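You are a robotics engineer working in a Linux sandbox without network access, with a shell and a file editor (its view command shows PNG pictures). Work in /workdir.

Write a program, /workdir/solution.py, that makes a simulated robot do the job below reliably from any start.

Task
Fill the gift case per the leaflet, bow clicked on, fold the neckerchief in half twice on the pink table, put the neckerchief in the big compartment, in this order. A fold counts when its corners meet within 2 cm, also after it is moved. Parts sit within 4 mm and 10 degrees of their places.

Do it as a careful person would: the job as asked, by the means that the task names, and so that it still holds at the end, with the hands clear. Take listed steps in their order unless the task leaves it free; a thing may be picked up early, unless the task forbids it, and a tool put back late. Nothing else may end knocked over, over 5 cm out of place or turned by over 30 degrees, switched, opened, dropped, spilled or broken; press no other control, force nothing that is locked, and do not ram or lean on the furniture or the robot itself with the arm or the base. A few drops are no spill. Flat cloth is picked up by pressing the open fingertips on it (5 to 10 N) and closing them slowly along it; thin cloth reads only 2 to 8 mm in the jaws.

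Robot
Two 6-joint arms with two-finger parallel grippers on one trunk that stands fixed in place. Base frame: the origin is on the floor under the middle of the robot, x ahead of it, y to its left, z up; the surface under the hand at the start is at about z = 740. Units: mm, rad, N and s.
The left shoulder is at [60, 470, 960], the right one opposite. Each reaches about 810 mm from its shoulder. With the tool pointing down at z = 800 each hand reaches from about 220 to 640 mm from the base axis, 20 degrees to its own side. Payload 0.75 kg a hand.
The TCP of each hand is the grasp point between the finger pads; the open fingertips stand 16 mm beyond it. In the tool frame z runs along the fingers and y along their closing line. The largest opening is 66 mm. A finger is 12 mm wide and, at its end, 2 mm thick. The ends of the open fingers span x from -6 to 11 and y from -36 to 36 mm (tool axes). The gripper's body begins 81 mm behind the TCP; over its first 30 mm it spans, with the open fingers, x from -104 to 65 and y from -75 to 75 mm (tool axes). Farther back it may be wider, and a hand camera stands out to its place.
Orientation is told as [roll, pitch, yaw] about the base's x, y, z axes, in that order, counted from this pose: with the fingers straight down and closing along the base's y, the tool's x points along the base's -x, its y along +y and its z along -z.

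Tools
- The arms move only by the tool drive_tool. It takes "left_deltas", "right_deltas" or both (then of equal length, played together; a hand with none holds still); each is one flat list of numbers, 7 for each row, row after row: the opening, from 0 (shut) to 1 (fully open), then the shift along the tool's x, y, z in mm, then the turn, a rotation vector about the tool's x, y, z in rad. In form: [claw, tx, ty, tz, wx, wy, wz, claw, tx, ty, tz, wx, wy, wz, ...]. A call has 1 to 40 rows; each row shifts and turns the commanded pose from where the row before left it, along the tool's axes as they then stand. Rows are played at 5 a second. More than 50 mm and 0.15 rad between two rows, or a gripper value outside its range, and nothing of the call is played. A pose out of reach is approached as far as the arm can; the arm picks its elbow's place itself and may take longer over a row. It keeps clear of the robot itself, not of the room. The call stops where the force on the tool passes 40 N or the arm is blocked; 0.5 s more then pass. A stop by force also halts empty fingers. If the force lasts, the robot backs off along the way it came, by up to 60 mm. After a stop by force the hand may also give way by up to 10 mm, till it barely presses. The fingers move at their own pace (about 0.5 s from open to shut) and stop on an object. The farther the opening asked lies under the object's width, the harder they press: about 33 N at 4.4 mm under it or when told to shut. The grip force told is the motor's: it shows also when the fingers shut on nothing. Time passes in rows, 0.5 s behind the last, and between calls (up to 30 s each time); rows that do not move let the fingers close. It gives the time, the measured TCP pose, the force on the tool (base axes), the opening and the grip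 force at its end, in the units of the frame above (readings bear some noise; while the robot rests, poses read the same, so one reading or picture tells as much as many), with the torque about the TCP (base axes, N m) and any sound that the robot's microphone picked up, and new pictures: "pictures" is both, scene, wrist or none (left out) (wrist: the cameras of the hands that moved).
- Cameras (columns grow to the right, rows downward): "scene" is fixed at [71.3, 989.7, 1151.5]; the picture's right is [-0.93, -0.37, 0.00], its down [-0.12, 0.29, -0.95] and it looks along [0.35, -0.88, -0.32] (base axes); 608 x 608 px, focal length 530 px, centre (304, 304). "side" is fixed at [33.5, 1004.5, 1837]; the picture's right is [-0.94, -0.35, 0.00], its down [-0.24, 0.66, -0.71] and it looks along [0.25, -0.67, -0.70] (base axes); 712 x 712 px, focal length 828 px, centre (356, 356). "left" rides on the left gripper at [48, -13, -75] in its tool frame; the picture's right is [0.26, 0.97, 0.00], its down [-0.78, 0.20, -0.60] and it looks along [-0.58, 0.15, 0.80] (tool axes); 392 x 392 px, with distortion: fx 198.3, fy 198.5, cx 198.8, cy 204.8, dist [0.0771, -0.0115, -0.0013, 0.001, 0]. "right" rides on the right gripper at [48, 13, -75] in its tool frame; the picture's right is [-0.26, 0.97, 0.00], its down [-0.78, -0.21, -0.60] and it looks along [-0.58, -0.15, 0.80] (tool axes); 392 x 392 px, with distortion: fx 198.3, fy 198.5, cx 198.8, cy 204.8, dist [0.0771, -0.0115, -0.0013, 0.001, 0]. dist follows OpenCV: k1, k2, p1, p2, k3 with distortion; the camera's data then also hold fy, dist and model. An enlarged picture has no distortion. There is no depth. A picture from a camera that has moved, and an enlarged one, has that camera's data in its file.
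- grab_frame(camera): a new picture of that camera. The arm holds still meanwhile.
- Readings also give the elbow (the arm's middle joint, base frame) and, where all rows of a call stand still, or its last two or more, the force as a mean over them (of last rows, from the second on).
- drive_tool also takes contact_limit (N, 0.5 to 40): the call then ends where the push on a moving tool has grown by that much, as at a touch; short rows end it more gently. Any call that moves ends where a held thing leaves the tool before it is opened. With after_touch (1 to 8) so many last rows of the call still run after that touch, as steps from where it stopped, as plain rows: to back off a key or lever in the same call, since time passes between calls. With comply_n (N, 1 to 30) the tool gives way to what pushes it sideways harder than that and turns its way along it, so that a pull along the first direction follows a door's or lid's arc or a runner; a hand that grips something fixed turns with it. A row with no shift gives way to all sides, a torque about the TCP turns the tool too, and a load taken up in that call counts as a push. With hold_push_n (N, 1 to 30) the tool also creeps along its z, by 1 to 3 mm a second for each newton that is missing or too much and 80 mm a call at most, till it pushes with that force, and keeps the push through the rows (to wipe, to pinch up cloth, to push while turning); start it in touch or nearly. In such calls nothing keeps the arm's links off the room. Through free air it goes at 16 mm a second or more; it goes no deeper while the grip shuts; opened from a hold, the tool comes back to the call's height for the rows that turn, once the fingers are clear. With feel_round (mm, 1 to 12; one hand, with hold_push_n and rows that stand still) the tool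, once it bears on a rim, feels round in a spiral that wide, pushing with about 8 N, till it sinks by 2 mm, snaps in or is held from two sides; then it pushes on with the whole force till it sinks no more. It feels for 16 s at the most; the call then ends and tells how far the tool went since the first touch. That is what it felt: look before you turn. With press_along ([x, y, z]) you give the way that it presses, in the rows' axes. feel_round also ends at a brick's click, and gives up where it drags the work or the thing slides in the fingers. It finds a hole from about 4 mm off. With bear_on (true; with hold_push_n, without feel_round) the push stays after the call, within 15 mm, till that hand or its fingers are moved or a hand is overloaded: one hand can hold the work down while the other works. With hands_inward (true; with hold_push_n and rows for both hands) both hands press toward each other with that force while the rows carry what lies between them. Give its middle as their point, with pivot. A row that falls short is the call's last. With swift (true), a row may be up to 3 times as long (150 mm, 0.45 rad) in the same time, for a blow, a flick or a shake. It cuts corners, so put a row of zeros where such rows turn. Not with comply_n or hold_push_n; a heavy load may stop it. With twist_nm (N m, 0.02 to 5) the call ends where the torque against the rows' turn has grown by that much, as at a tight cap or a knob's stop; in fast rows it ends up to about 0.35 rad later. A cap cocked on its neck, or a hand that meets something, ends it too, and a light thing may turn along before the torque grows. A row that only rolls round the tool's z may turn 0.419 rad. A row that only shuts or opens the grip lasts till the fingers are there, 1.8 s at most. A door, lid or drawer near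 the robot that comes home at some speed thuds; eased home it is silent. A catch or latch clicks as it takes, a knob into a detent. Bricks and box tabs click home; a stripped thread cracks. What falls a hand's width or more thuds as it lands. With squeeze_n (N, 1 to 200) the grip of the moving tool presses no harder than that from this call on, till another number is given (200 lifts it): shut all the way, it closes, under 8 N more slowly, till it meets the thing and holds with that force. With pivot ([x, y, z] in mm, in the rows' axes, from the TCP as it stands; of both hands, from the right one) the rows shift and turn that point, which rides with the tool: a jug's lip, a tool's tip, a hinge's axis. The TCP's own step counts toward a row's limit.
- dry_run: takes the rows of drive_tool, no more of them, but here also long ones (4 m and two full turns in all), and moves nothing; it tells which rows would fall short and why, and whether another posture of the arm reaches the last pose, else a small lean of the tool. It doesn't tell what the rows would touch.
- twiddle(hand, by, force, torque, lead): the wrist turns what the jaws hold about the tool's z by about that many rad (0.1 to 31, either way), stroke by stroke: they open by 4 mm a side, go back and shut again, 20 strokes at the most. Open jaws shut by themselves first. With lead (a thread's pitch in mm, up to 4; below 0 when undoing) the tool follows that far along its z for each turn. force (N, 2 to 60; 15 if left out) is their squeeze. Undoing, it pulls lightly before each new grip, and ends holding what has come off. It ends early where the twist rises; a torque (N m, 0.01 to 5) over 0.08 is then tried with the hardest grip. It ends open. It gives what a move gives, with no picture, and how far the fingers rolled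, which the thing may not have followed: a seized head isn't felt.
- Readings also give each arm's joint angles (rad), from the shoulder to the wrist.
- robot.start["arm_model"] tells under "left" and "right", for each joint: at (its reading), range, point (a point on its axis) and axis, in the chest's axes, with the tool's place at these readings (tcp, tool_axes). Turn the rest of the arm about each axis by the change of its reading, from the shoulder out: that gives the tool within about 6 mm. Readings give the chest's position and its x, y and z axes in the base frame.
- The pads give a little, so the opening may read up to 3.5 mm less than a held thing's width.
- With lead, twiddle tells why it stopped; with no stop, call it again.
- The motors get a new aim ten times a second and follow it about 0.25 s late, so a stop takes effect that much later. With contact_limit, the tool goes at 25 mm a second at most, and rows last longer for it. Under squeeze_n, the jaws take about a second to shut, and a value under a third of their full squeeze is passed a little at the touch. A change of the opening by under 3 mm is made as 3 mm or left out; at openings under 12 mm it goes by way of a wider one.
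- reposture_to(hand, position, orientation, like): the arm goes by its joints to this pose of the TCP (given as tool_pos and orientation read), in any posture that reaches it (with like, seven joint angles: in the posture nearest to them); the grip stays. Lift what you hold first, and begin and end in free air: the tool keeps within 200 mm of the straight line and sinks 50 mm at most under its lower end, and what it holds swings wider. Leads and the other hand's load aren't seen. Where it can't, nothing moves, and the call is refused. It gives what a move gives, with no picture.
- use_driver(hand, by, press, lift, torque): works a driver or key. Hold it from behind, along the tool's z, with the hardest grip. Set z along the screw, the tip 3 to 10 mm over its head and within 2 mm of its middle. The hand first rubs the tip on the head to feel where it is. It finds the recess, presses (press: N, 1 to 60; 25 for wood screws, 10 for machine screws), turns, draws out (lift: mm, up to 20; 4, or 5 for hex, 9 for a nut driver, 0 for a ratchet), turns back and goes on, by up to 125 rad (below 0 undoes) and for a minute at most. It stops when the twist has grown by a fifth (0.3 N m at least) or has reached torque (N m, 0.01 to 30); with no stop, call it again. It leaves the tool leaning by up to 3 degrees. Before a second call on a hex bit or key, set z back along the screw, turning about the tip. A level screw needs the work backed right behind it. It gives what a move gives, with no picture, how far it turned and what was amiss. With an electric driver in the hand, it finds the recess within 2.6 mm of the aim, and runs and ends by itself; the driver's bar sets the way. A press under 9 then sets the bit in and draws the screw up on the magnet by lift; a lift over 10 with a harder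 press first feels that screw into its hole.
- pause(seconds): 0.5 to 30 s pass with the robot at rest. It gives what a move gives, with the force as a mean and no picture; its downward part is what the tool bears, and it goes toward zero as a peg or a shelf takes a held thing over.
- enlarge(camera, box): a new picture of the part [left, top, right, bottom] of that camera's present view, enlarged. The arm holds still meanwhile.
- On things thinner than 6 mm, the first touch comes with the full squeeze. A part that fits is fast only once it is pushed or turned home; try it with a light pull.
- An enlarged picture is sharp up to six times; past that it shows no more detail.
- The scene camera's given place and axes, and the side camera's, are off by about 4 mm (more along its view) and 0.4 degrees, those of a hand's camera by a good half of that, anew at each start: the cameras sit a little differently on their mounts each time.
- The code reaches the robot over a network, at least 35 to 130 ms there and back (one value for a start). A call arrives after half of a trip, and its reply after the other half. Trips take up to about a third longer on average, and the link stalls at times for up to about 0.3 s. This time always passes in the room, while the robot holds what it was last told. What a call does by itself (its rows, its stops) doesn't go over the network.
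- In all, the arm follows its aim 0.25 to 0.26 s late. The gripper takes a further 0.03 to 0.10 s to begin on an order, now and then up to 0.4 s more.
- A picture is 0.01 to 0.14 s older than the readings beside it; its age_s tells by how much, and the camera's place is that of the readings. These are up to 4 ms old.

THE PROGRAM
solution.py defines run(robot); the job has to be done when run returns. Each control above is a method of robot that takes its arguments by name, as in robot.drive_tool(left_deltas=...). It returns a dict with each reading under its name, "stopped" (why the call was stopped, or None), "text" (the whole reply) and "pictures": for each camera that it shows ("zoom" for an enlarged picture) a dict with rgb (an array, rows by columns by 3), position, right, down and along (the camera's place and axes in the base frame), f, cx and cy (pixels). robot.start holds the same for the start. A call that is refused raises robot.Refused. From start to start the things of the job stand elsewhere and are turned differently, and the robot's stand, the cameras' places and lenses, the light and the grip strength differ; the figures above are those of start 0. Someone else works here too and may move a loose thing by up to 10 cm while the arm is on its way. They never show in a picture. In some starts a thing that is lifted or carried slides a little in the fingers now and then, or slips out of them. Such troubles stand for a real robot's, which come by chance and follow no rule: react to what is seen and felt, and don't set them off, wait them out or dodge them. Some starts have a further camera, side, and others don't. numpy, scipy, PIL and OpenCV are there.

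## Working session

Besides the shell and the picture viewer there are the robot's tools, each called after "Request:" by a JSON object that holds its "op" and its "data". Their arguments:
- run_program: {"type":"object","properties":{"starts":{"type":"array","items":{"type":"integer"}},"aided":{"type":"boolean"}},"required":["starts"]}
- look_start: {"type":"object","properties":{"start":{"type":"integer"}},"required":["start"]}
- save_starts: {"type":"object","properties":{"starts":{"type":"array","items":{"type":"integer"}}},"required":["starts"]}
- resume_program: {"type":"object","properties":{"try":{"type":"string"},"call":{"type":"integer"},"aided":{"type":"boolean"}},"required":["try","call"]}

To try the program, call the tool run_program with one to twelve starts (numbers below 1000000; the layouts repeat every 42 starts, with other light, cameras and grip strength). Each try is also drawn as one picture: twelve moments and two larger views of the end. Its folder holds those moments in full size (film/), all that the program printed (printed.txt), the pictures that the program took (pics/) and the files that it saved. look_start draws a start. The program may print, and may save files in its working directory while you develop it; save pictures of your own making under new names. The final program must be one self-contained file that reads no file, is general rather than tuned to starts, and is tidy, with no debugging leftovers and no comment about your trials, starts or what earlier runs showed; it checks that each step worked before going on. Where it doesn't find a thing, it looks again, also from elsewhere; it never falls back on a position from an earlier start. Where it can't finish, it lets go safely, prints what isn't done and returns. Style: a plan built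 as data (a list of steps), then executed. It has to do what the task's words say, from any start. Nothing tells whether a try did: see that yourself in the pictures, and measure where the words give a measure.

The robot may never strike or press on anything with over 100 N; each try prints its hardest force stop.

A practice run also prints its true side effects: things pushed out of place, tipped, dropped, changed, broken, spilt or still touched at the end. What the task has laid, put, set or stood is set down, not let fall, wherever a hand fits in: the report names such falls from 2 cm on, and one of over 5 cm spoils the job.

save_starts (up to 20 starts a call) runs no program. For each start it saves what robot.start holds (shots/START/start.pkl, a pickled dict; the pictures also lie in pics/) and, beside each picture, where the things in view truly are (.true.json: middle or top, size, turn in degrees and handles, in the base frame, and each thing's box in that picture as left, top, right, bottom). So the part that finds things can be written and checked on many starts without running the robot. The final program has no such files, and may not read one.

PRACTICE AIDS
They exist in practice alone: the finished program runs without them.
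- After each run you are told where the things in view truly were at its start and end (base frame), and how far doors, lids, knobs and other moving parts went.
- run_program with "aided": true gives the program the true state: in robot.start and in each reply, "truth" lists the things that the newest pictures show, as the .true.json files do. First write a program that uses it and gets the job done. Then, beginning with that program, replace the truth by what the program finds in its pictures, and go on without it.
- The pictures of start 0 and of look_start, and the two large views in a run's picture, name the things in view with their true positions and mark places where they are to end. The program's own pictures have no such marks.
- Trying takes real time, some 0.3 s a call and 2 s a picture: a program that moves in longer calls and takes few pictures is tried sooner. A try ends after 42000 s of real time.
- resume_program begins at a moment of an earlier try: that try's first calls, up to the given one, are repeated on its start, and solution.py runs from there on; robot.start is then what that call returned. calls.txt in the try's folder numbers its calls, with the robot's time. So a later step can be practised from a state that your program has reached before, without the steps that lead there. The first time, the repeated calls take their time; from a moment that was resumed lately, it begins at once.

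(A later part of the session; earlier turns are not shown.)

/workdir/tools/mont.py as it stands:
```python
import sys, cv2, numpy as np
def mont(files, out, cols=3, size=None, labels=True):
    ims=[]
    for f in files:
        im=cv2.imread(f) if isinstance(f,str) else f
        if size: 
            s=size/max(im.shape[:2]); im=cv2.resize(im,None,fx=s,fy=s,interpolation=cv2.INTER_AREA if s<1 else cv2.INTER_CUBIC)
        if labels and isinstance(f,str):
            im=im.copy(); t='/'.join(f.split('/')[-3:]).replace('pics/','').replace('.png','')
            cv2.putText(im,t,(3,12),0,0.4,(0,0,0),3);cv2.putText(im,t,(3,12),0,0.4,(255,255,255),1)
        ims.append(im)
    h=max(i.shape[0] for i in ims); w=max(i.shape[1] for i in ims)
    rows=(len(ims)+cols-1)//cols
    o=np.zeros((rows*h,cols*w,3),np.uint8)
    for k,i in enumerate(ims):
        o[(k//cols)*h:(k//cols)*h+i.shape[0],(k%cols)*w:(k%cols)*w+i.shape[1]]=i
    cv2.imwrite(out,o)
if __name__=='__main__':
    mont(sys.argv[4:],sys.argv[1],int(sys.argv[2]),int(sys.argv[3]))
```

```bash
cd /workdir; cat src/s6* src/s7*
```

```text
# ---------------------------------------------------------------------------------------------
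# The workplace as the robot knows it
# ---------------------------------------------------------------------------------------------

def surface_points(shape, spacing):
    """Points along all edges of a shape."""
    starts, ends = shape.points[shape.edges[:, 0]], shape.points[shape.edges[:, 1]]
    points = np.vstack([np.linspace(a, b, int(norm(b - a) / spacing) + 2) for a, b in zip(starts, ends)])
    return points[np.unique((points / (spacing / 2)).round(), axis=0, return_index=True)[1]]


ARM_POINTS = {link: surface_points(ARM_SHAPES[link], 18) for link in (3, 5)}
FINGER_POINTS = surface_points(fingers(20), 9)


def hand_at(tip, yaw, lean=0.0, towards=None):
    """A tool pose by its fingertips' place; with lean they point out along the heading towards."""
    towards = yaw if towards is None else towards
    return frame(tip, (0, 0, towards)) @ frame(turn=(0, -lean, 0)) @ yawed(yaw - towards) @ TOOL_DOWN @ frame(-FINGERTIP)


class World:
    def __init__(self, robot):
        self.robot, self.belief, self.dice = robot, Belief(), np.random.default_rng(0)
        self.arms = {side: Arm(robot, self.belief, side) for side in SHOULDERS}
        self.cameras, self.balances, self.first_views = {}, {}, {}
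        self.case, self.racks, self.parts, self.things = None, [], [], []
        for name, picture in robot.start["pictures"].items():
            self.add_camera(name, picture)
        self.fixed_cameras = [name for name in self.cameras if name not in self.arms]

    def add_camera(self, name, picture):
        axes = Rotation.from_matrix(np.array([picture[key] for key in ("right", "down", "along")]).T)
        pose = frame(picture["position"], axes.as_rotvec())
        if name in self.arms:
            tool = self.arms[name].tool
            camera = Node(self.belief, tool, inv(tool.pose()) @ pose, (2.5, 2, 3, 0.004, 0.004, 0.004), name=name)
        else:
            camera = Node(self.belief, None, pose, (6, 6, 6, 0.006, 0.006, 0.006), name=name)
        view = View(picture, camera)
        pixels = view.project(block(np.arange(230, 700, 10), np.arange(-450, 450, 10), [TABLE_Z]))
        colours = sample(view.rgb, pixels[view.shows(pixels)][None])[0]
        pink = (abs(tint(colours) - COLOURS["table"][0]) < (0.13, 0.18, 0.6)).all(1)
        self.cameras[name] = camera
        self.balances[name] = TABLE_RGB / np.median(colours[pink], 0) if pink.sum() > 50 else np.ones(3)
        self.first_views[name] = View(picture, camera, self.balances[name], self.arm_shapes())

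    def add(self, name, shape):
        return Node(self.belief, None, np.eye(4), np.zeros(6), shape, name)

    def scene(self, without=None):
        """The things on the table and the furniture, as (shape, pose)."""
        return [(TABLE, np.eye(4)), (STAND, np.eye(4))] + [(node.shape, node.pose()) for node in self.things
                                                           if node is not without]

    def arm_shapes(self):
        return [entry for arm in self.arms.values() for entry in arm.shapes()]

    def develop(self, name, picture):
        """A view in which the known things have their usual brightness."""
        view = View(picture, self.cameras[name], self.balances[name], self.arm_shapes())
        pixels = view.grid(24)
        colours, tints = cast(view, self.scene() + view.arms, pixels)[3], sample(view.tints, pixels[None])[0]
        excess = [0.0] * 10
        for colour, weight in (("table", 4), ("cream", 2), ("rack", 1), ("wood", 1), ("purple", 1)):
            misses = tints[colours == colour] - COLOURS[colour][0]
            excess += list(misses[norm(misses[:, :2], axis=1) < 0.12, 2]) * weight
        return View(picture, view.camera, self.balances[name] * np.exp(-1.1 * np.median(excess)), view.arms)

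    def picture(self, name, points=None):
        """A new view from a camera, enlarged round the given points; None if it can't show them."""
        camera, whole = self.cameras[name], self.first_views[name]
        if points is None:
            return self.develop(name, self.robot.grab_frame(camera=name)["pictures"][name])
        pixels = whole.project(apply(whole.pose @ inv(camera.pose()), points))
        if not whole.shows(pixels).any():
            return None
        pixels = np.clip(pixels, 0, whole.size)
        width = int(np.clip(np.ptp(pixels, axis=0).max() * 1.1 + 16, whole.size[0] / 6, whole.size.min()))
        corner = np.clip((pixels.min(0) + pixels.max(0) - width) / 2, 0, whole.size - width).astype(int)
        reply = self.robot.enlarge(camera=name, box=[*corner.tolist(), *(corner + width).tolist()])
        return self.develop(name, reply["pictures"]["zoom"])

    def fit(self, view, node, need=0.45):
        if view is None:
            return 0.0
        others = self.scene(node) + [entry for entry in view.arms if entry[0] is not node.shape]
        return fit(view, node, others, self.dice, need)

    def fit_all(self, views, node):
        """Fits a node in views taken earlier; gives the share of its outline that they confirm."""
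        shares = sorted(self.fit(view, node, 0.35) for view in views)
        return np.mean(shares[-3:])

    def identify(self, node, views, candidates, spread):
        """Puts the node at that candidate pose whose outline the views confirm best."""
        before, outcomes = (self.belief.mean, self.belief.cov), []
        for score, pose in candidates:
            if score > max(0.04, 0.4 * candidates[0][0]):
                self.belief.mean, self.belief.cov = (a.copy() for a in before)
                node.put(None, pose, spread)
                share = self.fit_all(views, node)
                note("candidate", node.name, pose[:3, 3], node.pose()[:3, 3], score, share)  # DEV
                outcomes.append((share + score, self.belief.mean, self.belief.cov, pose))
        merit, mean, cov, node.anchor = max(outcomes, key=lambda o: o[0], default=(0, *before, node.anchor))
        self.belief.mean, self.belief.cov = (mean, cov) if merit > 0.45 else before
        if merit > 0.45 and node not in self.things:
            self.things.append(node)
        return merit > 0.45


# ---------------------------------------------------------------------------------------------
# Finding a way
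# ---------------------------------------------------------------------------------------------

class Room:
    """What one arm has to keep clear of."""

    def __init__(self, world, arm, ignore=(), parked=False):
        self.arm = arm
        solids = [(TABLE, np.eye(4)), (STAND, np.eye(4))]
        solids += [(node.shape, node.pose()) for node in world.things if node not in ignore and node is not arm.held]
        solids += [entry for other in world.arms.values() if other is not arm and not parked for entry in other.shapes()]
        self.solids = [(shape, inv(pose)) for shape, pose in solids]

    def gap(self, points, enough=30.0):
        gap = enough
        for shape, inverse in self.solids:
            local = apply(inverse, points)
            local = local[((local > shape.low - gap) & (local < shape.high + gap)).all(1)]
            if len(local):
                gap = min(gap, shape.distances(local).min())
        return gap

    def arm_gap(self, pose):
        frames = link_frames(self.arm.side, joints_for(self.arm.side, pose))
        return self.gap(np.vstack([apply(frames[link], points) for link, points in ARM_POINTS.items()]))


def finger_points(opening):
    return FINGER_POINTS + np.sign(FINGER_POINTS) * (0, opening / 2 - 10, 0)


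def within_reach(arm, pose):
    """The pose, shifted level towards or away from the shoulder as little as it takes."""
    outwards = unit((pose[:3, 3] - LINKS[5, 2] * pose[:3, 2] - SHOULDERS[arm.side]) * (1, 1, 0))
    for shift in sorted(range(-400, 200, 5), key=abs):
        if arm.reaches(frame(outwards * shift) @ pose):
            return frame(outwards * shift) @ pose
    raise Trouble("out of reach")


def upright_hand(arm, tip, yaw, margin=0.08):
    """The least leaning pose that brings the fingertips there."""
    for lean in np.arange(0, 1.15, 0.04):
        pose = hand_at(tip, yaw, lean, heading(tip - SHOULDERS[arm.side]))
        if arm.reaches(pose, margin):
            return pose
    return None


def route(arm, goal, load, height, tuck):
    """Poses that lift the load to the height, swing it over, tucked in by so many mm, and lower it."""
    def lifted(pose):
        return raised(pose, max(0, TABLE_Z + height - apply(pose, load)[:, 2].min()))

    start = arm.pose()
    ends = [within_reach(arm, lifted(pose)) for pose in (start, goal)]
    first, last = (joints_for(arm.side, pose) for pose in ends)
    count = int(max(norm(ends[1][:3, 3] - ends[0][:3, 3]) / 35, abs(last - first).max() / 0.13, tuck / 12)) + 1
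    swing = []
    for share in np.arange(1, count) / count:
        pose = link_frames(arm.side, first + (last - first) * share)[-1]
        inwards = unit((SHOULDERS[arm.side] - pose[:3, 3]) * (1, 1, 0))
        swing.append(within_reach(arm, lifted(frame(inwards * tuck * np.sin(np.pi * share)) @ pose)))
    return line(start, ends[0], 22) + swing + ends[1:] + line(ends[1], goal, 18)


def travel(world, arm, goal):
    """Takes the hand to the goal, over and round whatever is in the way."""
    room, load = Room(world, arm), finger_points(max(arm.grip, arm.tool.opening))
    if arm.held:
        load = np.r_[load, apply(arm.held.local(), surface_points(arm.held.shape, 12))]

    def clearance(pose):
        return min(room.gap(apply(pose, load)), room.arm_gap(pose))

    wanted, routes = min(14, clearance(arm.pose()) - 1, clearance(goal) - 1), []
    for tuck, height in itertools.product((0, 70, 140), (62, 90, 118, 170)):
        poses = route(arm, goal, load, height, tuck)
        routes.append((min(map(clearance, poses)), poses))
        if routes[-1][0] >= wanted:
            break
    gap, poses = max(routes, key=lambda entry: entry[0])
    if gap < min(wanted, 3) - 2:
        raise Trouble("no free way for the arm")
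    arm.follow([arm.tool.readings_at(pose) for pose in poses])


def park(world, arm):
    rest = hand_at(SHOULDERS[arm.side] * (1, 1.25, 1) + (250, 0, 0), 0)
    if norm(arm.pose()[:3, 3] - rest[:3, 3]) > 60:
        travel(world, arm, rest)


def make_way(world, arm):
    for other in world.arms.values():
        if other is not arm:
            park(world, other)
```

```bash
cd /workdir; cat src/s8* src/s9* src/sz* src/dev.py
```

```text
# ---------------------------------------------------------------------------------------------
# The parts and how they are found
# ---------------------------------------------------------------------------------------------

QUARTER = np.pi / 2


def spins(count, span=2 * np.pi):
    return np.arange(count) * span / count


class Kind:
    """A sort of part.  It is held across its y axis, with the fingertips at one of the grips (x, z)."""

    def __init__(self, name, shape, colour, symmetry, width, grips, squeeze):
        self.name, self.shape, self.colour, self.symmetry = name, shape, colour, symmetry
        self.width, self.grips, self.squeeze = width, grips, squeeze
        self.standing = frame((0, 0, -shape.low[2])), spins(1 if symmetry > 4 else 36 // symmetry, 2 * np.pi / symmetry)


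LONG = Kind("long divider", LONG_DIVIDER, "ply", 2, 5, [(22, 2)], 30)
SHORT = Kind("short divider", SHORT_DIVIDER, "ply", 2, 4, [(0, 2)], 30)
GREETING = Kind("greeting card", CARD, "card", 2, 2, [(0, 3)], 30)
SOAP = Kind("soap box", Shape([(centred(38, 38, 78), "green")]), "green", 4, 38, [(0, 15)], 12)
INCENSE = Kind("incense box", Shape([(centred(38, 38, 78), "blue")]), "blue", 4, 38, [(0, 15)], 12)
ROSE = Kind("rose water bottle", bottle("rose", "gold"), "rose", 24, 24.8, [(0, 25)], 25)
AMBER = Kind("amber oil bottle", bottle("amber", "black"), "amber", 24, 24.8, [(0, 25)], 25)
RIBBON = Kind("red bow", BOW, "red", 24, 38, [(0, -5)], 25)


def look_round(world, arm):
    """Views of this arm's half of the table; the case and the fingers in them calibrate the arm."""
    sign, case, views = np.sign(SHOULDERS[arm.side][1]), world.case.pose(), []
    make_way(world, arm)
    arm.grip = FULL_OPENING
    for x, y, z, yaw in ((-50, 40, 930, -0.2), (40, 210, 980, -1.6), (50, 420, 990, -1.5), (-60, 260, 980, 0.4)):
        travel(world, arm, within_reach(arm, hand_at((case[0, 3] + x, case[1, 3] + sign * y, z), sign * yaw)))
        view = world.picture(arm.side)
        for node in [world.case, arm.hand] + world.racks:
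            world.fit(view, node)
        view.camera = Frozen(view.camera)
        views.append(view)
    return views


def find_case(world):
    views = [world.first_views[name] for name in world.fixed_cameras + list(world.arms)]
    world.case = world.add("gift case", CASE)
    facing_leaflet = [(np.eye(4), np.radians(np.arange(-80, 81, 10)))]
    for _ in range(2):
        if world.identify(world.case, views, TableMap(views).find(CASE, ["cream"], facing_leaflet, 2), on_table(20, 0.12)):
            return
        for arm in world.arms.values():
            park(world, arm)
        views = [world.picture(name) for name in world.fixed_cameras + list(world.arms)]
    raise Trouble("the gift case is not to be seen")


def slots(world, kind):
    """The rack slots that a part of this kind can stand in."""
    racks = {LONG: (LONG_RACK, [0]), SHORT: (SHORT_RACK, [-54, -18, 18, 54]), GREETING: (SHORT_RACK, [-54, -18, 18, 54])}
    shape, offsets = racks.get(kind, (None, []))
    return [rack.pose() @ frame((0, y, FLOOR - kind.shape.low[2]))
            for rack in world.racks if rack.shape is shape for y in offsets]


def colour_share(world, views, part, pose):
    """How much of the part's colour shows where it would be seen at that pose."""
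    seen = []
    for view in views:
        outline = Outline(view, part.shape, pose, world.scene(part) + view.arms, 60)
        if len(outline):
            inside = outline.pixels - 1.8 * outline.normals
            seen += list(sample(view.mask(part.kind.colour, "table"), inside[None])[0])
    return np.sum(seen) / (len(seen) + 10)


def find_part(world, part, table):
    """Searches the racks and the whole table top."""
    kind = part.kind
    taken = [other.pose()[:3, 3] for other in world.parts if other is not part and other in world.things]
    racked = [(colour_share(world, table.views, part, pose) - 0.2, pose) for pose in slots(world, kind)]
    racked = [(score, pose) for score, pose in racked if all(norm(pose[:3, 3] - place) > 15 for place in taken)]
    if racked and world.identify(part, table.views, [max(racked, key=lambda entry: entry[0])], on_table(1, 0.01)):
        return True
    loose = [(score, pose) for score, pose in table.find(kind.shape, [kind.colour], [kind.standing])
             if all(norm(pose[:2, 3] - place[:2]) > 20 for place in taken)]
    return world.identify(part, table.views, loose, on_table(5, 0.3 if kind.symmetry == 4 else 0.08))


def survey(world):
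    for arm in world.arms.values():
        arm.resync()
    find_case(world)
    views = [world.first_views[name] for name in world.fixed_cameras]
    for side in ("right", "left"):
        views += look_round(world, world.arms[side])
    views[:len(world.fixed_cameras)] = [world.picture(name) for name in world.fixed_cameras]
    keep(world, views)  # DEV
    take_stock(world, views)


def take_stock(world, views):
    table = TableMap(views, world.scene()[2:])
    for name, shape, colour, yaws, spread in (("leaflet", LEAFLET, "paper", np.radians(np.arange(-40, 41, 8)), 15),
                                              ("long rack", LONG_RACK, "rack", spins(18, np.pi), 6),
                                              ("short rack", SHORT_RACK, "rack", spins(18, np.pi), 6)):
        node = world.add(name, shape)
        if not world.identify(node, views, table.find(shape, [colour], [(np.eye(4), yaws)]), on_table(spread, 0.08)):
            note("MISSING", name)  # DEV
            continue
        if colour == "rack":
            world.racks.append(node)
        table = TableMap(views, world.scene()[2:])
        node.loosen(on_table(0.5, 0.003))
    for kind in (SOAP, INCENSE, ROSE, AMBER, RIBBON, SHORT, SHORT, SHORT, GREETING, LONG):
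        part = world.add(kind.name, kind.shape)
        part.kind, part.place = kind, None
        world.parts.append(part)
        find_part(world, part, table)
    compare(world)  # DEV


# ---------------------------------------------------------------------------------------------
# Filling the case
# ---------------------------------------------------------------------------------------------

class Place:
    """Where a part belongs in the case, and the way in: (x, y, z, roll) off that pose, last at the bottom."""

    def __init__(self, middle, yaw, way):
        self.pose = frame(middle, (0, 0, yaw))
        self.way = [frame(np.add(middle, step[:3]), (step[3], 0, 0)) @ yawed(yaw) for step in way]
        self.height = way[0][2]


# One end first, against its wall, then level.
ONE_END_FIRST = [(0, 2.5, 39, 0.045), (0, 2.5, 29.5, 0.045), (0, -1.5, 29.5, 0.045), (0, -1, 25, 0), (0, 0, 19, 0)]
# Down behind the long divider, against it, then along it.
ALONG_DIVIDER = [(-2.5, 0, 42, 0), (-2.5, 0, 34, 0), (1.2, 0, 33, 0), (1, 0, 26, 0), (0, 0, 20, 0)]
INTO_CELL = [(0, 0, 44, 0), (0, 0, 22, 0)]
INTO_CLIP = [(0, 0, 18, 0), (0, 0, 6, 0)]
ONTO_PIN = [(0, 0, 12, 0), (0, 0, 4, 0)]


def strain(arm, pose, lift):
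    """How awkward a pose is for the arm; infinite if it, or the pose so much higher, is out of reach."""
    lean = np.arccos(np.clip(-pose[2, 2], -1, 1))
    if lean > 1.25:
        return np.inf
    joints = arm.tool.readings_at(pose)
    margin = min((joints - JOINT_MIN).min(), (JOINT_MAX - joints).min())
    if margin < 0.04 or not arm.reaches(raised(pose, lift)):
        return np.inf
    return lean + 0.05 / margin + 0.08 * abs(joints[5]) + 0.1 * abs(joints[3])


def best_turn(room, kind, pose, grasp, opening, lift):
    """Of the tool poses that the part's symmetry allows for a grasp: (cost, pose) of the best."""
    options = [pose @ yawed(angle) @ grasp for angle in spins(kind.symmetry)]
    best = np.inf, None
    for cost, option in sorted(((strain(room.arm, o, lift), o) for o in options), key=lambda entry: entry[0]):
        if cost >= best[0]:
            break
        gap = min(room.gap(apply(option, finger_points(opening)), 15), room.arm_gap(option) - 6)
        if gap > 1 and cost + 2 / gap < best[0]:
            best = cost + 2 / gap, option
    return best


def plan_grasp(world, part, start, goal, lift):
    """The best (cost, arm, tool pose) to take a part at start so that it can be set down at goal."""
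    kind, best = part.kind, (np.inf, None, None)
    for arm in world.arms.values():
        room = Room(world, arm, [part], parked=True)
        for (x, z), tilt in itertools.product(kind.grips, np.radians(sorted(range(-150, 151, 5), key=abs))):
            grasp = frame((x, 0, z), (0, tilt, 0)) @ TOOL_DOWN @ frame(-FINGERTIP)
            leans = [np.arccos(np.clip(-(pose @ grasp)[2, 2], -1, 1)) for pose in (start, goal) if pose[2, 2] > 0.9]
            if sum(leans) < best[0]:
                setting = best_turn(room, kind, goal, grasp, kind.width + 8, lift)[0]
                if setting < best[0]:
                    taking, pose = best_turn(room, kind, start, grasp, kind.width + 18, 25)
                    if setting + taking < best[0]:
                        best = setting + taking, arm, pose
    return best


def around(node, margin):
    low, high = node.shape.low - margin, node.shape.high + margin
    return apply(node.pose(), block(*zip(low, high)))


def sight_part(world, arm, part, margin):
    """Measures a loose part and its surroundings from where the hand is."""
    view = world.picture(arm.side, around(part, margin))
    for node in [arm.hand, world.case] + world.racks:
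        world.fit(view, node)
    part.loosen(on_table(2, 0.04))
    return world.fit(view, part) > 0.45


def take(world, part, goal, lift):
    """Picks the part up so that it can be set down at the goal; gives the arm that holds it."""
    kind = part.kind
    cost, arm, pose = plan_grasp(world, part, part.pose(), goal, lift)
    if arm is None:
        raise Trouble("no way to grasp it")
    note("take", part.name, arm.side, cost, np.degrees(joints_for(arm.side, pose)), np.degrees(np.arccos(-pose[2, 2])))  # DEV
    grasp = inv(part.pose()) @ pose
    make_way(world, arm)
    arm.grip = kind.width + 18
    above = apply(part.pose(), part.shape.points)[:, 2].max() + 14 - apply(pose, FINGERTIP)[2]
    travel(world, arm, within_reach(arm, raised(pose, above)))
    if not sight_part(world, arm, part, 25):
        raise Trouble("it is not where it was")
    pose = part.pose() @ grasp
    arm.settle(within_reach(arm, raised(pose, above - 8)), 2.0)
    arm.move(pose)
    arm.settle(pose, np.array([1.3, 1.3, 2.0]), tries=4)
    arm.set_grip(0, squeeze_n=kind.squeeze)
    note("gripped", arm.tool.opening)  # DEV
    if abs(arm.tool.opening - kind.width + 1) > 4.5:
        raise Trouble("the fingers missed it")
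    held = inv(grasp)
    held[[0, 2], 3] = (inv(arm.pose()) @ part.pose())[[0, 2], 3]
    part.put(arm.tool, held, (1.5, 0.3, 1.5, 0.015, 0.04, 0.015))
    arm.held = part
    arm.move(raised(arm.pose(), 20))
    return arm


def sight_held(world, arm, place):
    """Measures the held part and the case together."""
    part = arm.held
    points = np.r_[around(part, 5), apply(world.case.pose() @ place.pose, centred(70, 70, 30))]
    shares = []
    for name in [arm.side] + world.fixed_cameras:
        view = world.picture(name, points)
        for node in [world.case] + [other for other in world.parts if other.place and other.kind in (LONG, SHORT)]:
            world.fit(view, node)
        shares.append(world.fit(view, part))
        note("held", name, shares[-1], world.belief.mean[part.slots] * [1, 1, 1, 57, 57, 57])  # DEV
    compare(world, [part.name])  # DEV
    return max(shares) > 0.45


def seat(world, arm, place):
    part, kind = arm.held, arm.held.kind
    room = Room(world, arm)
    pose = best_turn(room, kind, world.case.pose() @ place.pose, inv(part.local()), kind.width + 8, place.height)[1]
    if pose is None:
        raise Trouble("its place is out of reach")
    spin = inv(world.case.pose() @ place.pose) @ pose @ part.local()

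    def tool_for(spot):
        return world.case.pose() @ spot @ spin @ inv(part.local())

    travel(world, arm, within_reach(arm, raised(tool_for(place.way[0]), 6)))
    if not sight_held(world, arm, place):
        raise Trouble("it is not in the hand")
    arm.settle(tool_for(place.way[0]), np.array([0.9, 0.9, 1.5]), part.local()[:3, 3])
    path = [tool_for(place.way[0])]
    for spot in place.way[1:]:
        path += line(path[-1], tool_for(spot), 3, 0.015)
    arm.follow([arm.tool.readings_at(pose) for pose in path[1:]])
    note("entered", arm.pose()[:3, 3] - path[-1][:3, 3], arm.force)  # DEV
    if arm.pose()[2, 3] > path[-1][2, 3] + 5:
        raise Trouble("it did not go in")
    arm.move(raised(tool_for(place.pose), -1), step=5)
    note("down", arm.pose()[:3, 3] - tool_for(place.pose)[:3, 3], arm.force)  # DEV
    arm.set_grip(kind.width + 9)
    arm.held = None
    world.case.loosen(on_table(1.5, 0.01))
    part.put(world.case, place.pose @ spin, (1, 1, 1, 0.02, 0.02, 0.02))
    arm.move(within_reach(arm, raised(arm.pose(), 35)))
    view = world.picture(arm.side, around(part, 40))
    note("seated", world.fit(view, world.case), world.fit(view, part), world.belief.mean[part.slots] * [1, 1, 1, 57, 57, 57])  # DEV
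    world.picture("scene")  # DEV
    note("TRUE", [(t["centre"], t["yaw"], t.get("tilt")) for t in DEV.get("truth", []) if t["name"] in (part.name, "gift case")])  # DEV
    part.place = place


def fit_part(world, kind, place):
    part = next(p for p in world.parts if p.kind is kind and p.place is None)
    arm = take(world, part, world.case.pose() @ place.pose, place.height)
    seat(world, arm, place)


# ---------------------------------------------------------------------------------------------
# The plan
# ---------------------------------------------------------------------------------------------

CELL_X = -108.25
PLAN = [
    ("look round", survey, ()),
    ("long divider", fit_part, (LONG, Place((-79, 0, FLOOR + 19), QUARTER, ONE_END_FIRST))),
    *[("short divider", fit_part, (SHORT, Place((CELL_X, y, FLOOR + 19), 0, ALONG_DIVIDER))) for y in (-50, 0, 50)],
    ("incense box", fit_part, (INCENSE, Place((CELL_X, -75.5, FLOOR + 39), 0, INTO_CELL))),
    ("soap box", fit_part, (SOAP, Place((CELL_X, 75.5, FLOOR + 39), 0, INTO_CELL))),
    ("amber oil bottle", fit_part, (AMBER, Place((CELL_X, -25, FLOOR + 45), 0, INTO_CELL))),
    ("rose water bottle", fit_part, (ROSE, Place((CELL_X, 25, FLOOR + 45), 0, INTO_CELL))),
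    ("greeting card", fit_part, (GREETING, Place((PIN_X, CLIP_Y, RIM + 21), QUARTER, INTO_CLIP))),
    ("bow", fit_part, (RIBBON, Place((PIN_X, 0, RIM + 12), 0, ONTO_PIN))),
]


import contextlib, pickle, time, os, traceback
np.set_printoptions(precision=2, suppress=True, linewidth=200)
DEV = dict(n=0, t=0.0, moves=[], draw=True, dir='.', last=None)


def note(*words):
    print('%.0f' % DEV['t'], *[('%.2f' % w if isinstance(w, (float, np.floating)) else w.round(1) if isinstance(w, np.ndarray) and w.dtype.kind == 'f' else w) for w in words])


def record(arm, path, reply):
    DEV['t'] = reply['time_s']
    DEV['moves'].append((arm.side, np.array(path), arm.command.copy(), arm.tool.joints.copy(), arm.bias.copy(), arm.force.copy(), reply['time_s']))
    if reply['stopped'] or 'short' in reply['text'] or 'measured one' in reply['text']:
        note('STOP', reply['stopped'], [l for l in reply['text'].split('\n') if not l.startswith(('left_', 'right_', 'chest', 'time'))])


def trace(view, node, outline, share):
    if not DEV['draw']:
        return
    if not hasattr(view, 'im'):
        DEV['n'] += 1
        view.id = DEV['n']
        view.im = np.clip(view.rgb[..., ::-1], 0, 255).astype(np.uint8).copy()
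        view.k = 0
    if len(outline) >= 12:
        view.pose = view.camera.pose()
        off, q = outline.match(2)
        for u, g in zip(outline.pixels, q):
            cv2.circle(view.im, tuple(np.round(u * 16).astype(int)), 6, (0, 255, 0) if g > 0.25 else (255, 255, 0), -1, cv2.LINE_AA, 4)
        view.k += 1
        cv2.putText(view.im, '%s %.2f' % (node.name, share), (3, 14 + 12 * view.k), 0, 0.4, (255, 255, 255), 1)
    cv2.imwrite('%s/v%03d_%s.jpg' % (DEV['dir'], view.id, view.camera.name), view.im, [1, 92])


class Recorder:
    def __init__(self, robot):
        self.robot, self.start, self.Refused, self.log, self.truth = robot, robot.start, robot.Refused, [('start', {}, robot.start)], {}

    def __getattr__(self, name):
        def call(**k):
            r = getattr(self.robot, name)(**k)
            self.log.append((name, k, r))
            if r.get('truth'):
                DEV['truth'] = r['truth']
            return r
        return call


def devrun(main):
    def go(robot):
        rec = Recorder(robot)
        with contextlib.redirect_stdout(open('out.txt', 'w', buffering=1)):
            try:
                t = time.time()
                main(rec)
            except Exception:
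                print(traceback.format_exc())
            finally:
                print('real', time.time() - t, 'cpu', time.process_time())
                pickle.dump(DEV['moves'], open('moves.pkl', 'wb'))
                pickle.dump([(n, k, {a: ({c: {d: e for d, e in p.items() if d != 'rgb'} for c, p in b.items()} if a == 'pictures' else b) for a, b in r.items()}) for n, k, r in rec.log], open('log.pkl', 'wb'))
    return go


def keep(world, views, name='survey'):
    pickle.dump(dict(views=[(np.clip(v.rgb, 0, 400).astype(np.float16), v.focal, v.centre, v.distortion, v.pose, v.camera.name) for v in views], vs=[[p for s, p in v.arms] for v in views], case=world.case.pose(),
                     arms={s: (a.tool.joints, a.tool.opening) for s, a in world.arms.items()}, mean=world.belief.mean, cov=world.belief.cov, truth=DEV.get('truth')), open(name + '.pkl', 'wb'))


def compare(world, names=None):
    tr = DEV.get('truth') or []
    c = [t for t in tr if t['name'] == 'gift case']
    if not c:
        return
    M = frame((*c[0]['centre'][:2], 740), (0, 0, np.radians(c[0]['yaw'] + 90))) @ inv(world.case.pose())
    out = []
    for p in world.things:
        T = M @ p.pose()
        ts = [t for t in tr if t['name'] == p.name]
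        if names and p.name not in names:
            continue
        if ts:
            t = min(ts, key=lambda t: norm(T[:3, 3] - t['centre']))
            n = 360 / getattr(getattr(p, 'kind', None), 'symmetry', 4)
            out.append('%s %s %.0f' % (p.name[:5], (T[:3, 3] - t['centre']).round(1), 0 if n < 20 else (np.degrees(heading(T[:, 0])) - t['yaw'] + 45) % 90 - 45))
        else:
            out.append('%s @%s %.0f' % (p.name[:7], T[:3, 3].round(), np.degrees(heading(T[:, 0]))))
    note('ERR', '; '.join(out), 'MISSING', [p.name for p in world.parts if p not in world.things])
```

```bash
cd /workdir; cat runs/016_start6/out.txt | grep -v candidate | cut -c1-420; tail -15 solution.py; ls runs/016_start6
```

```text
0 STEP look round
43 ERR gift  [  0.   0. -25.] 0; leaflet @[ 754. -300.  740.] 47; long ra @[417. 202. 740.] -1; short r @[284. 316. 740.] 0; soap  [-0.1  1.4  0. ] 0; incen [-0.3  2.1  0. ] 35; rose  [0.3 0.7 0. ] 0; amber [-1.   2.2  0. ] 0; red b [ 0.6 -0.2  0. ] 0; short [-0.7  0.8  0. ] -0; short [-0.2 -0.6  0. ] -0; short [-1.4  2.8  0. ] -0; greet [-0.7  0.1  0. ] 0; long  [-0.1 -1.9  0. ] -0 MISSING []
43 STEP long divider
43 take long divider left 0.68 [-34.5  37.7  88.8   0.   53.5 -34.6] 0.00
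58 settle 4 [-0.3 -0.7  0.8]
63 settle 3 [-0.2 -0.2  0.6]
63 gripped 3.80
71 held left 0.89 [-0.5  0.  -0.2  0.1  0.3 -0.1]
71 held scene 0.87 [-0.4 -0.  -1.1 -0.2 -0.5 -0.2]
71 held side 0.90 [-0.3 -0.1 -1.2 -0.1 -0.5 -0.2]
71 ERR long  [ 0.3 -1.2 -0.1] 0 MISSING []
78 settle 5 [-0.2  1.8 -3.2]
81 entered [ 0.5 -0.6 -0.4] [-0.7  1.3  0.8]
83 down [ 0.2 -1.1  0.7] [ 1.4 -0.5  1.8]
86 seated 0.68 0.86 [-0.3 -1.1 -0.1  0.  -0.3 -0.1]
86 TRUE [([336.0, 44.0, 765.0], -90.0, 0), ([415.0, 45.0, 765.0], -90.0, 0)]
86 STEP short divider
86 take short divider left 0.79 [-35.9  14.1 133.7   0.   32.2 -35.9] 0.00
96 settle 3 [-0.5 -0.9 -0. ]
99 settle 2 [ 0.5 -0.8 -0.2]
99 gripped 2.90
105 held left 0.81 [-0.1  0.  -1.   0.   0.9 -0.1]
105 held scene 0.88 [-1.2  0.3  1.   0.5  0.8  0.2]
105 held side 0.00 [-1.2  0.3  1.   0.5  0.7  0.2]
105 ERR short [ 0.6 -2.9 -0.6] -0; short [ 0.7 -0.4  0. ] -0; short [-0.4  3.   0. ] -0 MISSING []
110 settle 4 [ 0.4  0.3 -1. ]
113 entered [ 1.2 -0.1  6.7] [-1.6  1.   8.6]
Traceback (most recent call last):
  File "solution.py", line 1322, in go
    main(rec)
    ~~~~^^^^^
  File "solution.py", line 1359, in main
    note('STEP',name);f(world,*a)
                      ~^^^^^^^^^^
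  File "solution.py", line 1247, in fit_part
    seat(world, arm, place)
    ~~~~^^^^^^^^^^^^^^^^^^^
  File "solution.py", line 1229, in seat
    raise Trouble("it did not go in")
<run_path>.Trouble: it did not go in

real 103.41541743278503 cpu 13.393980916
        ts = [t for t in tr if t['name'] == p.name]
        if names and p.name not in names:
            continue
        if ts:
            t = min(ts, key=lambda t: norm(T[:3, 3] - t['centre']))
            n = 360 / getattr(getattr(p, 'kind', None), 'symmetry', 4)
            out.append('%s %s %.0f' % (p.name[:5], (T[:3, 3] - t['centre']).round(1), 0 if n < 20 else (np.degrees(heading(T[:, 0])) - t['yaw'] + 45) % 90 - 45))
        else:
            out.append('%s @%s %.0f' % (p.name[:7], T[:3, 3].round(), np.degrees(heading(T[:, 0]))))
    note('ERR', '; '.join(out), 'MISSING', [p.name for p in world.parts if p not in world.things])
def main(robot):
    world=World(robot)
    for name,f,a in PLAN:
        note('STEP',name);f(world,*a)
run = devrun(main)
calls.txt
film
film.png
log.pkl
moves.pkl
out.txt
pics
printed.txt
solution.py
survey.pkl
v001_scene.jpg
v002_side.jpg
v003_left.jpg
v004_right.jpg
v005_right.jpg
v006_right.jpg
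v007_right.jpg
v008_right.jpg
v009_left.jpg
v010_left.jpg
v011_left.jpg
v012_left.jpg
v013_scene.jpg
v014_side.jpg
v015_left.jpg
v016_left.jpg
v017_scene.jpg
v018_side.jpg
v019_left.jpg
v020_left.jpg
v021_left.jpg
v022_scene.jpg
v023_side.jpg
```

```bash
cd /workdir; cat runs/016_start0/out.txt | grep -v candidate | cut -c1-420; ls runs/016_start0 | tr '\n' ' '
```

```text
0 STEP look round
42 ERR gift  [  0.   0. -25.] 0; leaflet @[679. -21. 740.] -0; long ra @[415. 202. 740.] -1; short r @[284. 315. 740.] -1; soap  [0.3 1.9 0. ] 0; incen [1.5 3.1 0. ] -2; rose  [1.2 0.8 0. ] 0; amber [-0.3  2.7  0. ] 0; red b [2.3 0.5 0. ] 0; short [-0.6 -0.1  0. ] -0; short [-0.6  0.4  0. ] -1; short [-0.5  0.6  0. ] -1; greet [-0.9  0.2  0. ] -0; long  [0.6 0.7 0. ] -0 MISSING []
42 STEP long divider
42 take long divider left 0.55 [-22.5  40.4  84.9   0.   54.7  -9.4] 0.00
56 settle 3 [-0.6  0.7 -0.5]
59 settle 1 [ 0.7 -0.1 -0.4]
59 gripped 3.80
66 held left 0.81 [ 0.  -0.2  1.2 -0.6 -0.4 -0.4]
66 held scene 0.76 [-0.5  0.3  4.4 -0.  -2.3 -0.3]
66 held side 0.81 [-0.8  0.4  5.   0.  -2.3 -0.3]
66 ERR long  [-1.4  0.4  1.9] -1 MISSING []
72 settle 5 [-0.2 -0.1 -0.9]
76 entered [ 1.8  1.  -0.3] [-0.8  1.4  2.2]
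78 down [ 2.3 -0.3 11. ] [-3.7  8.4 19.7]
81 seated 0.67 0.71 [ 5.5  0.2  0.6  1.2  2.2 -1.5]
81 TRUE [([339.0, 45.0, 780.0], 90.0, 9), ([415.0, 43.0, 765.0], -89.0, 0)]
81 STEP short divider
81 take short divider left 0.77 [-41.8  16.6 129.1   0.   34.3 -41.4] 0.00
90 settle 2 [0.9 0.7 0.2]
95 settle 3 [-0.9  0.9 -0.8]
95 gripped 2.90
101 held left 0.37 [0. 0. 0. 0. 0. 0.]
101 held scene 0.36 [0. 0. 0. 0. 0. 0.]
101 held side 0.70 [-0.6  0.  -0.1  0.   0.3 -0. ]
101 ERR short [  33.8 -150.1    2. ] 21; short [-91.7 121.  -40. ] 20; short [ -87.9 -143.3    0. ] 21 MISSING []
108 settle 5 [ 0.3 -1.   1. ]
112 entered [ 3.5  0.9 11.4] [-6.1 12.  19.9]
Traceback (most recent call last):
  File "solution.py", line 1322, in go
    main(rec)
    ~~~~^^^^^
  File "solution.py", line 1359, in main
    note('STEP',name);f(world,*a)
                      ~^^^^^^^^^^
  File "solution.py", line 1247, in fit_part
    seat(world, arm, place)
    ~~~~^^^^^^^^^^^^^^^^^^^
  File "solution.py", line 1229, in seat
    raise Trouble("it did not go in")
<run_path>.Trouble: it did not go in

real 117.83389782905579 cpu 13.941214593
calls.txt film film.png log.pkl moves.pkl out.txt pics printed.txt solution.py survey.pkl v001_scene.jpg v002_side.jpg v003_left.jpg v004_right.jpg v005_right.jpg v006_right.jpg v007_right.jpg v008_right.jpg v009_left.jpg v010_left.jpg v011_left.jpg v012_left.jpg v013_scene.jpg v014_side.jpg v015_left.jpg v016_left.jpg v017_scene.jpg v018_side.jpg v019_left.jpg v020_left.jpg v021_left.jpg v022_scene.jpg v023_side.jpg 
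```

View /workdir/start0/pics/000_scene.png

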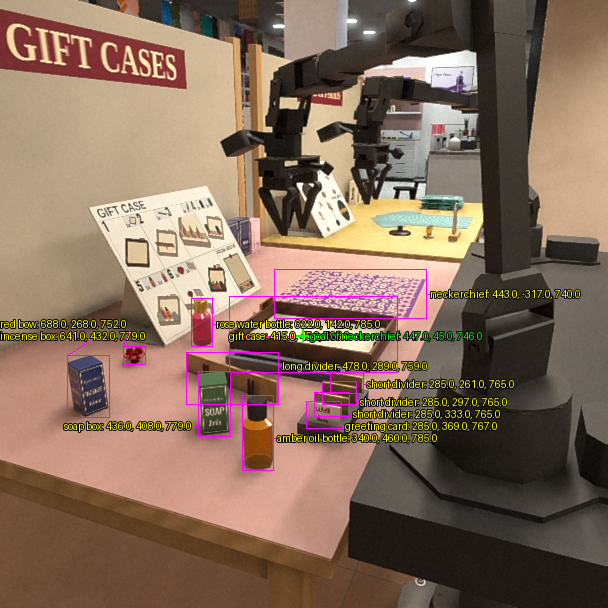

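```bash
cd /workdir; d=runs/016_start6; python3 tools/mont.py tmp/m.png 3 520 $d/v016* $d/v019* $d/v020* $d/v021* $d/v022* $d/v023*; python3 -c "
from PIL import Image
print(Image.open('runs/016_start6/v021_left.jpg').size)"
```

```text
(392, 392)
```

View /workdir/tmp/m.png

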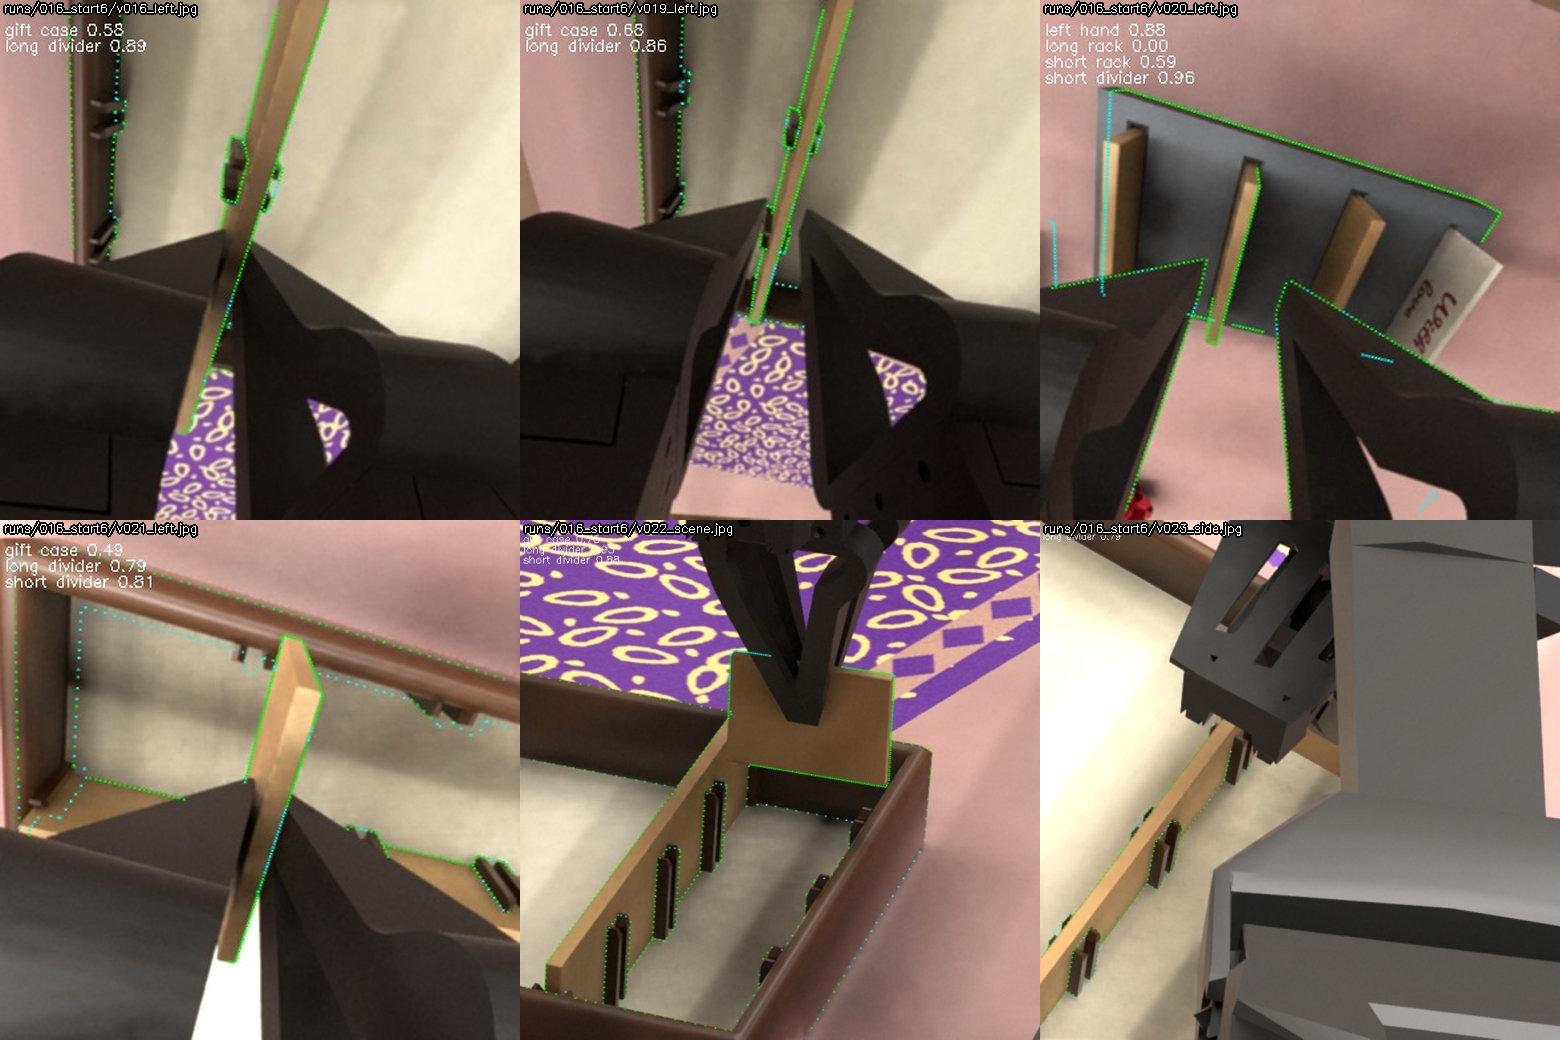

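```bash
cd /workdir; d=runs/016_start6; ls $d/pics | tail -12; python3 tools/mont.py tmp/m.png 2 800 $d/v021* runs/016_start0/v016*; cat $d/pics/$(ls $d/pics | grep true | tail -1) | head -c 600
```

```text
061_zoom.json
061_zoom.png
062_scene.json
062_scene.png
065_zoom.json
065_zoom.png
077_zoom.json
077_zoom.png
078_zoom.json
078_zoom.png
079_zoom.json
079_zoom.pngcat: runs/016_start6/pics/: Is a directory
```

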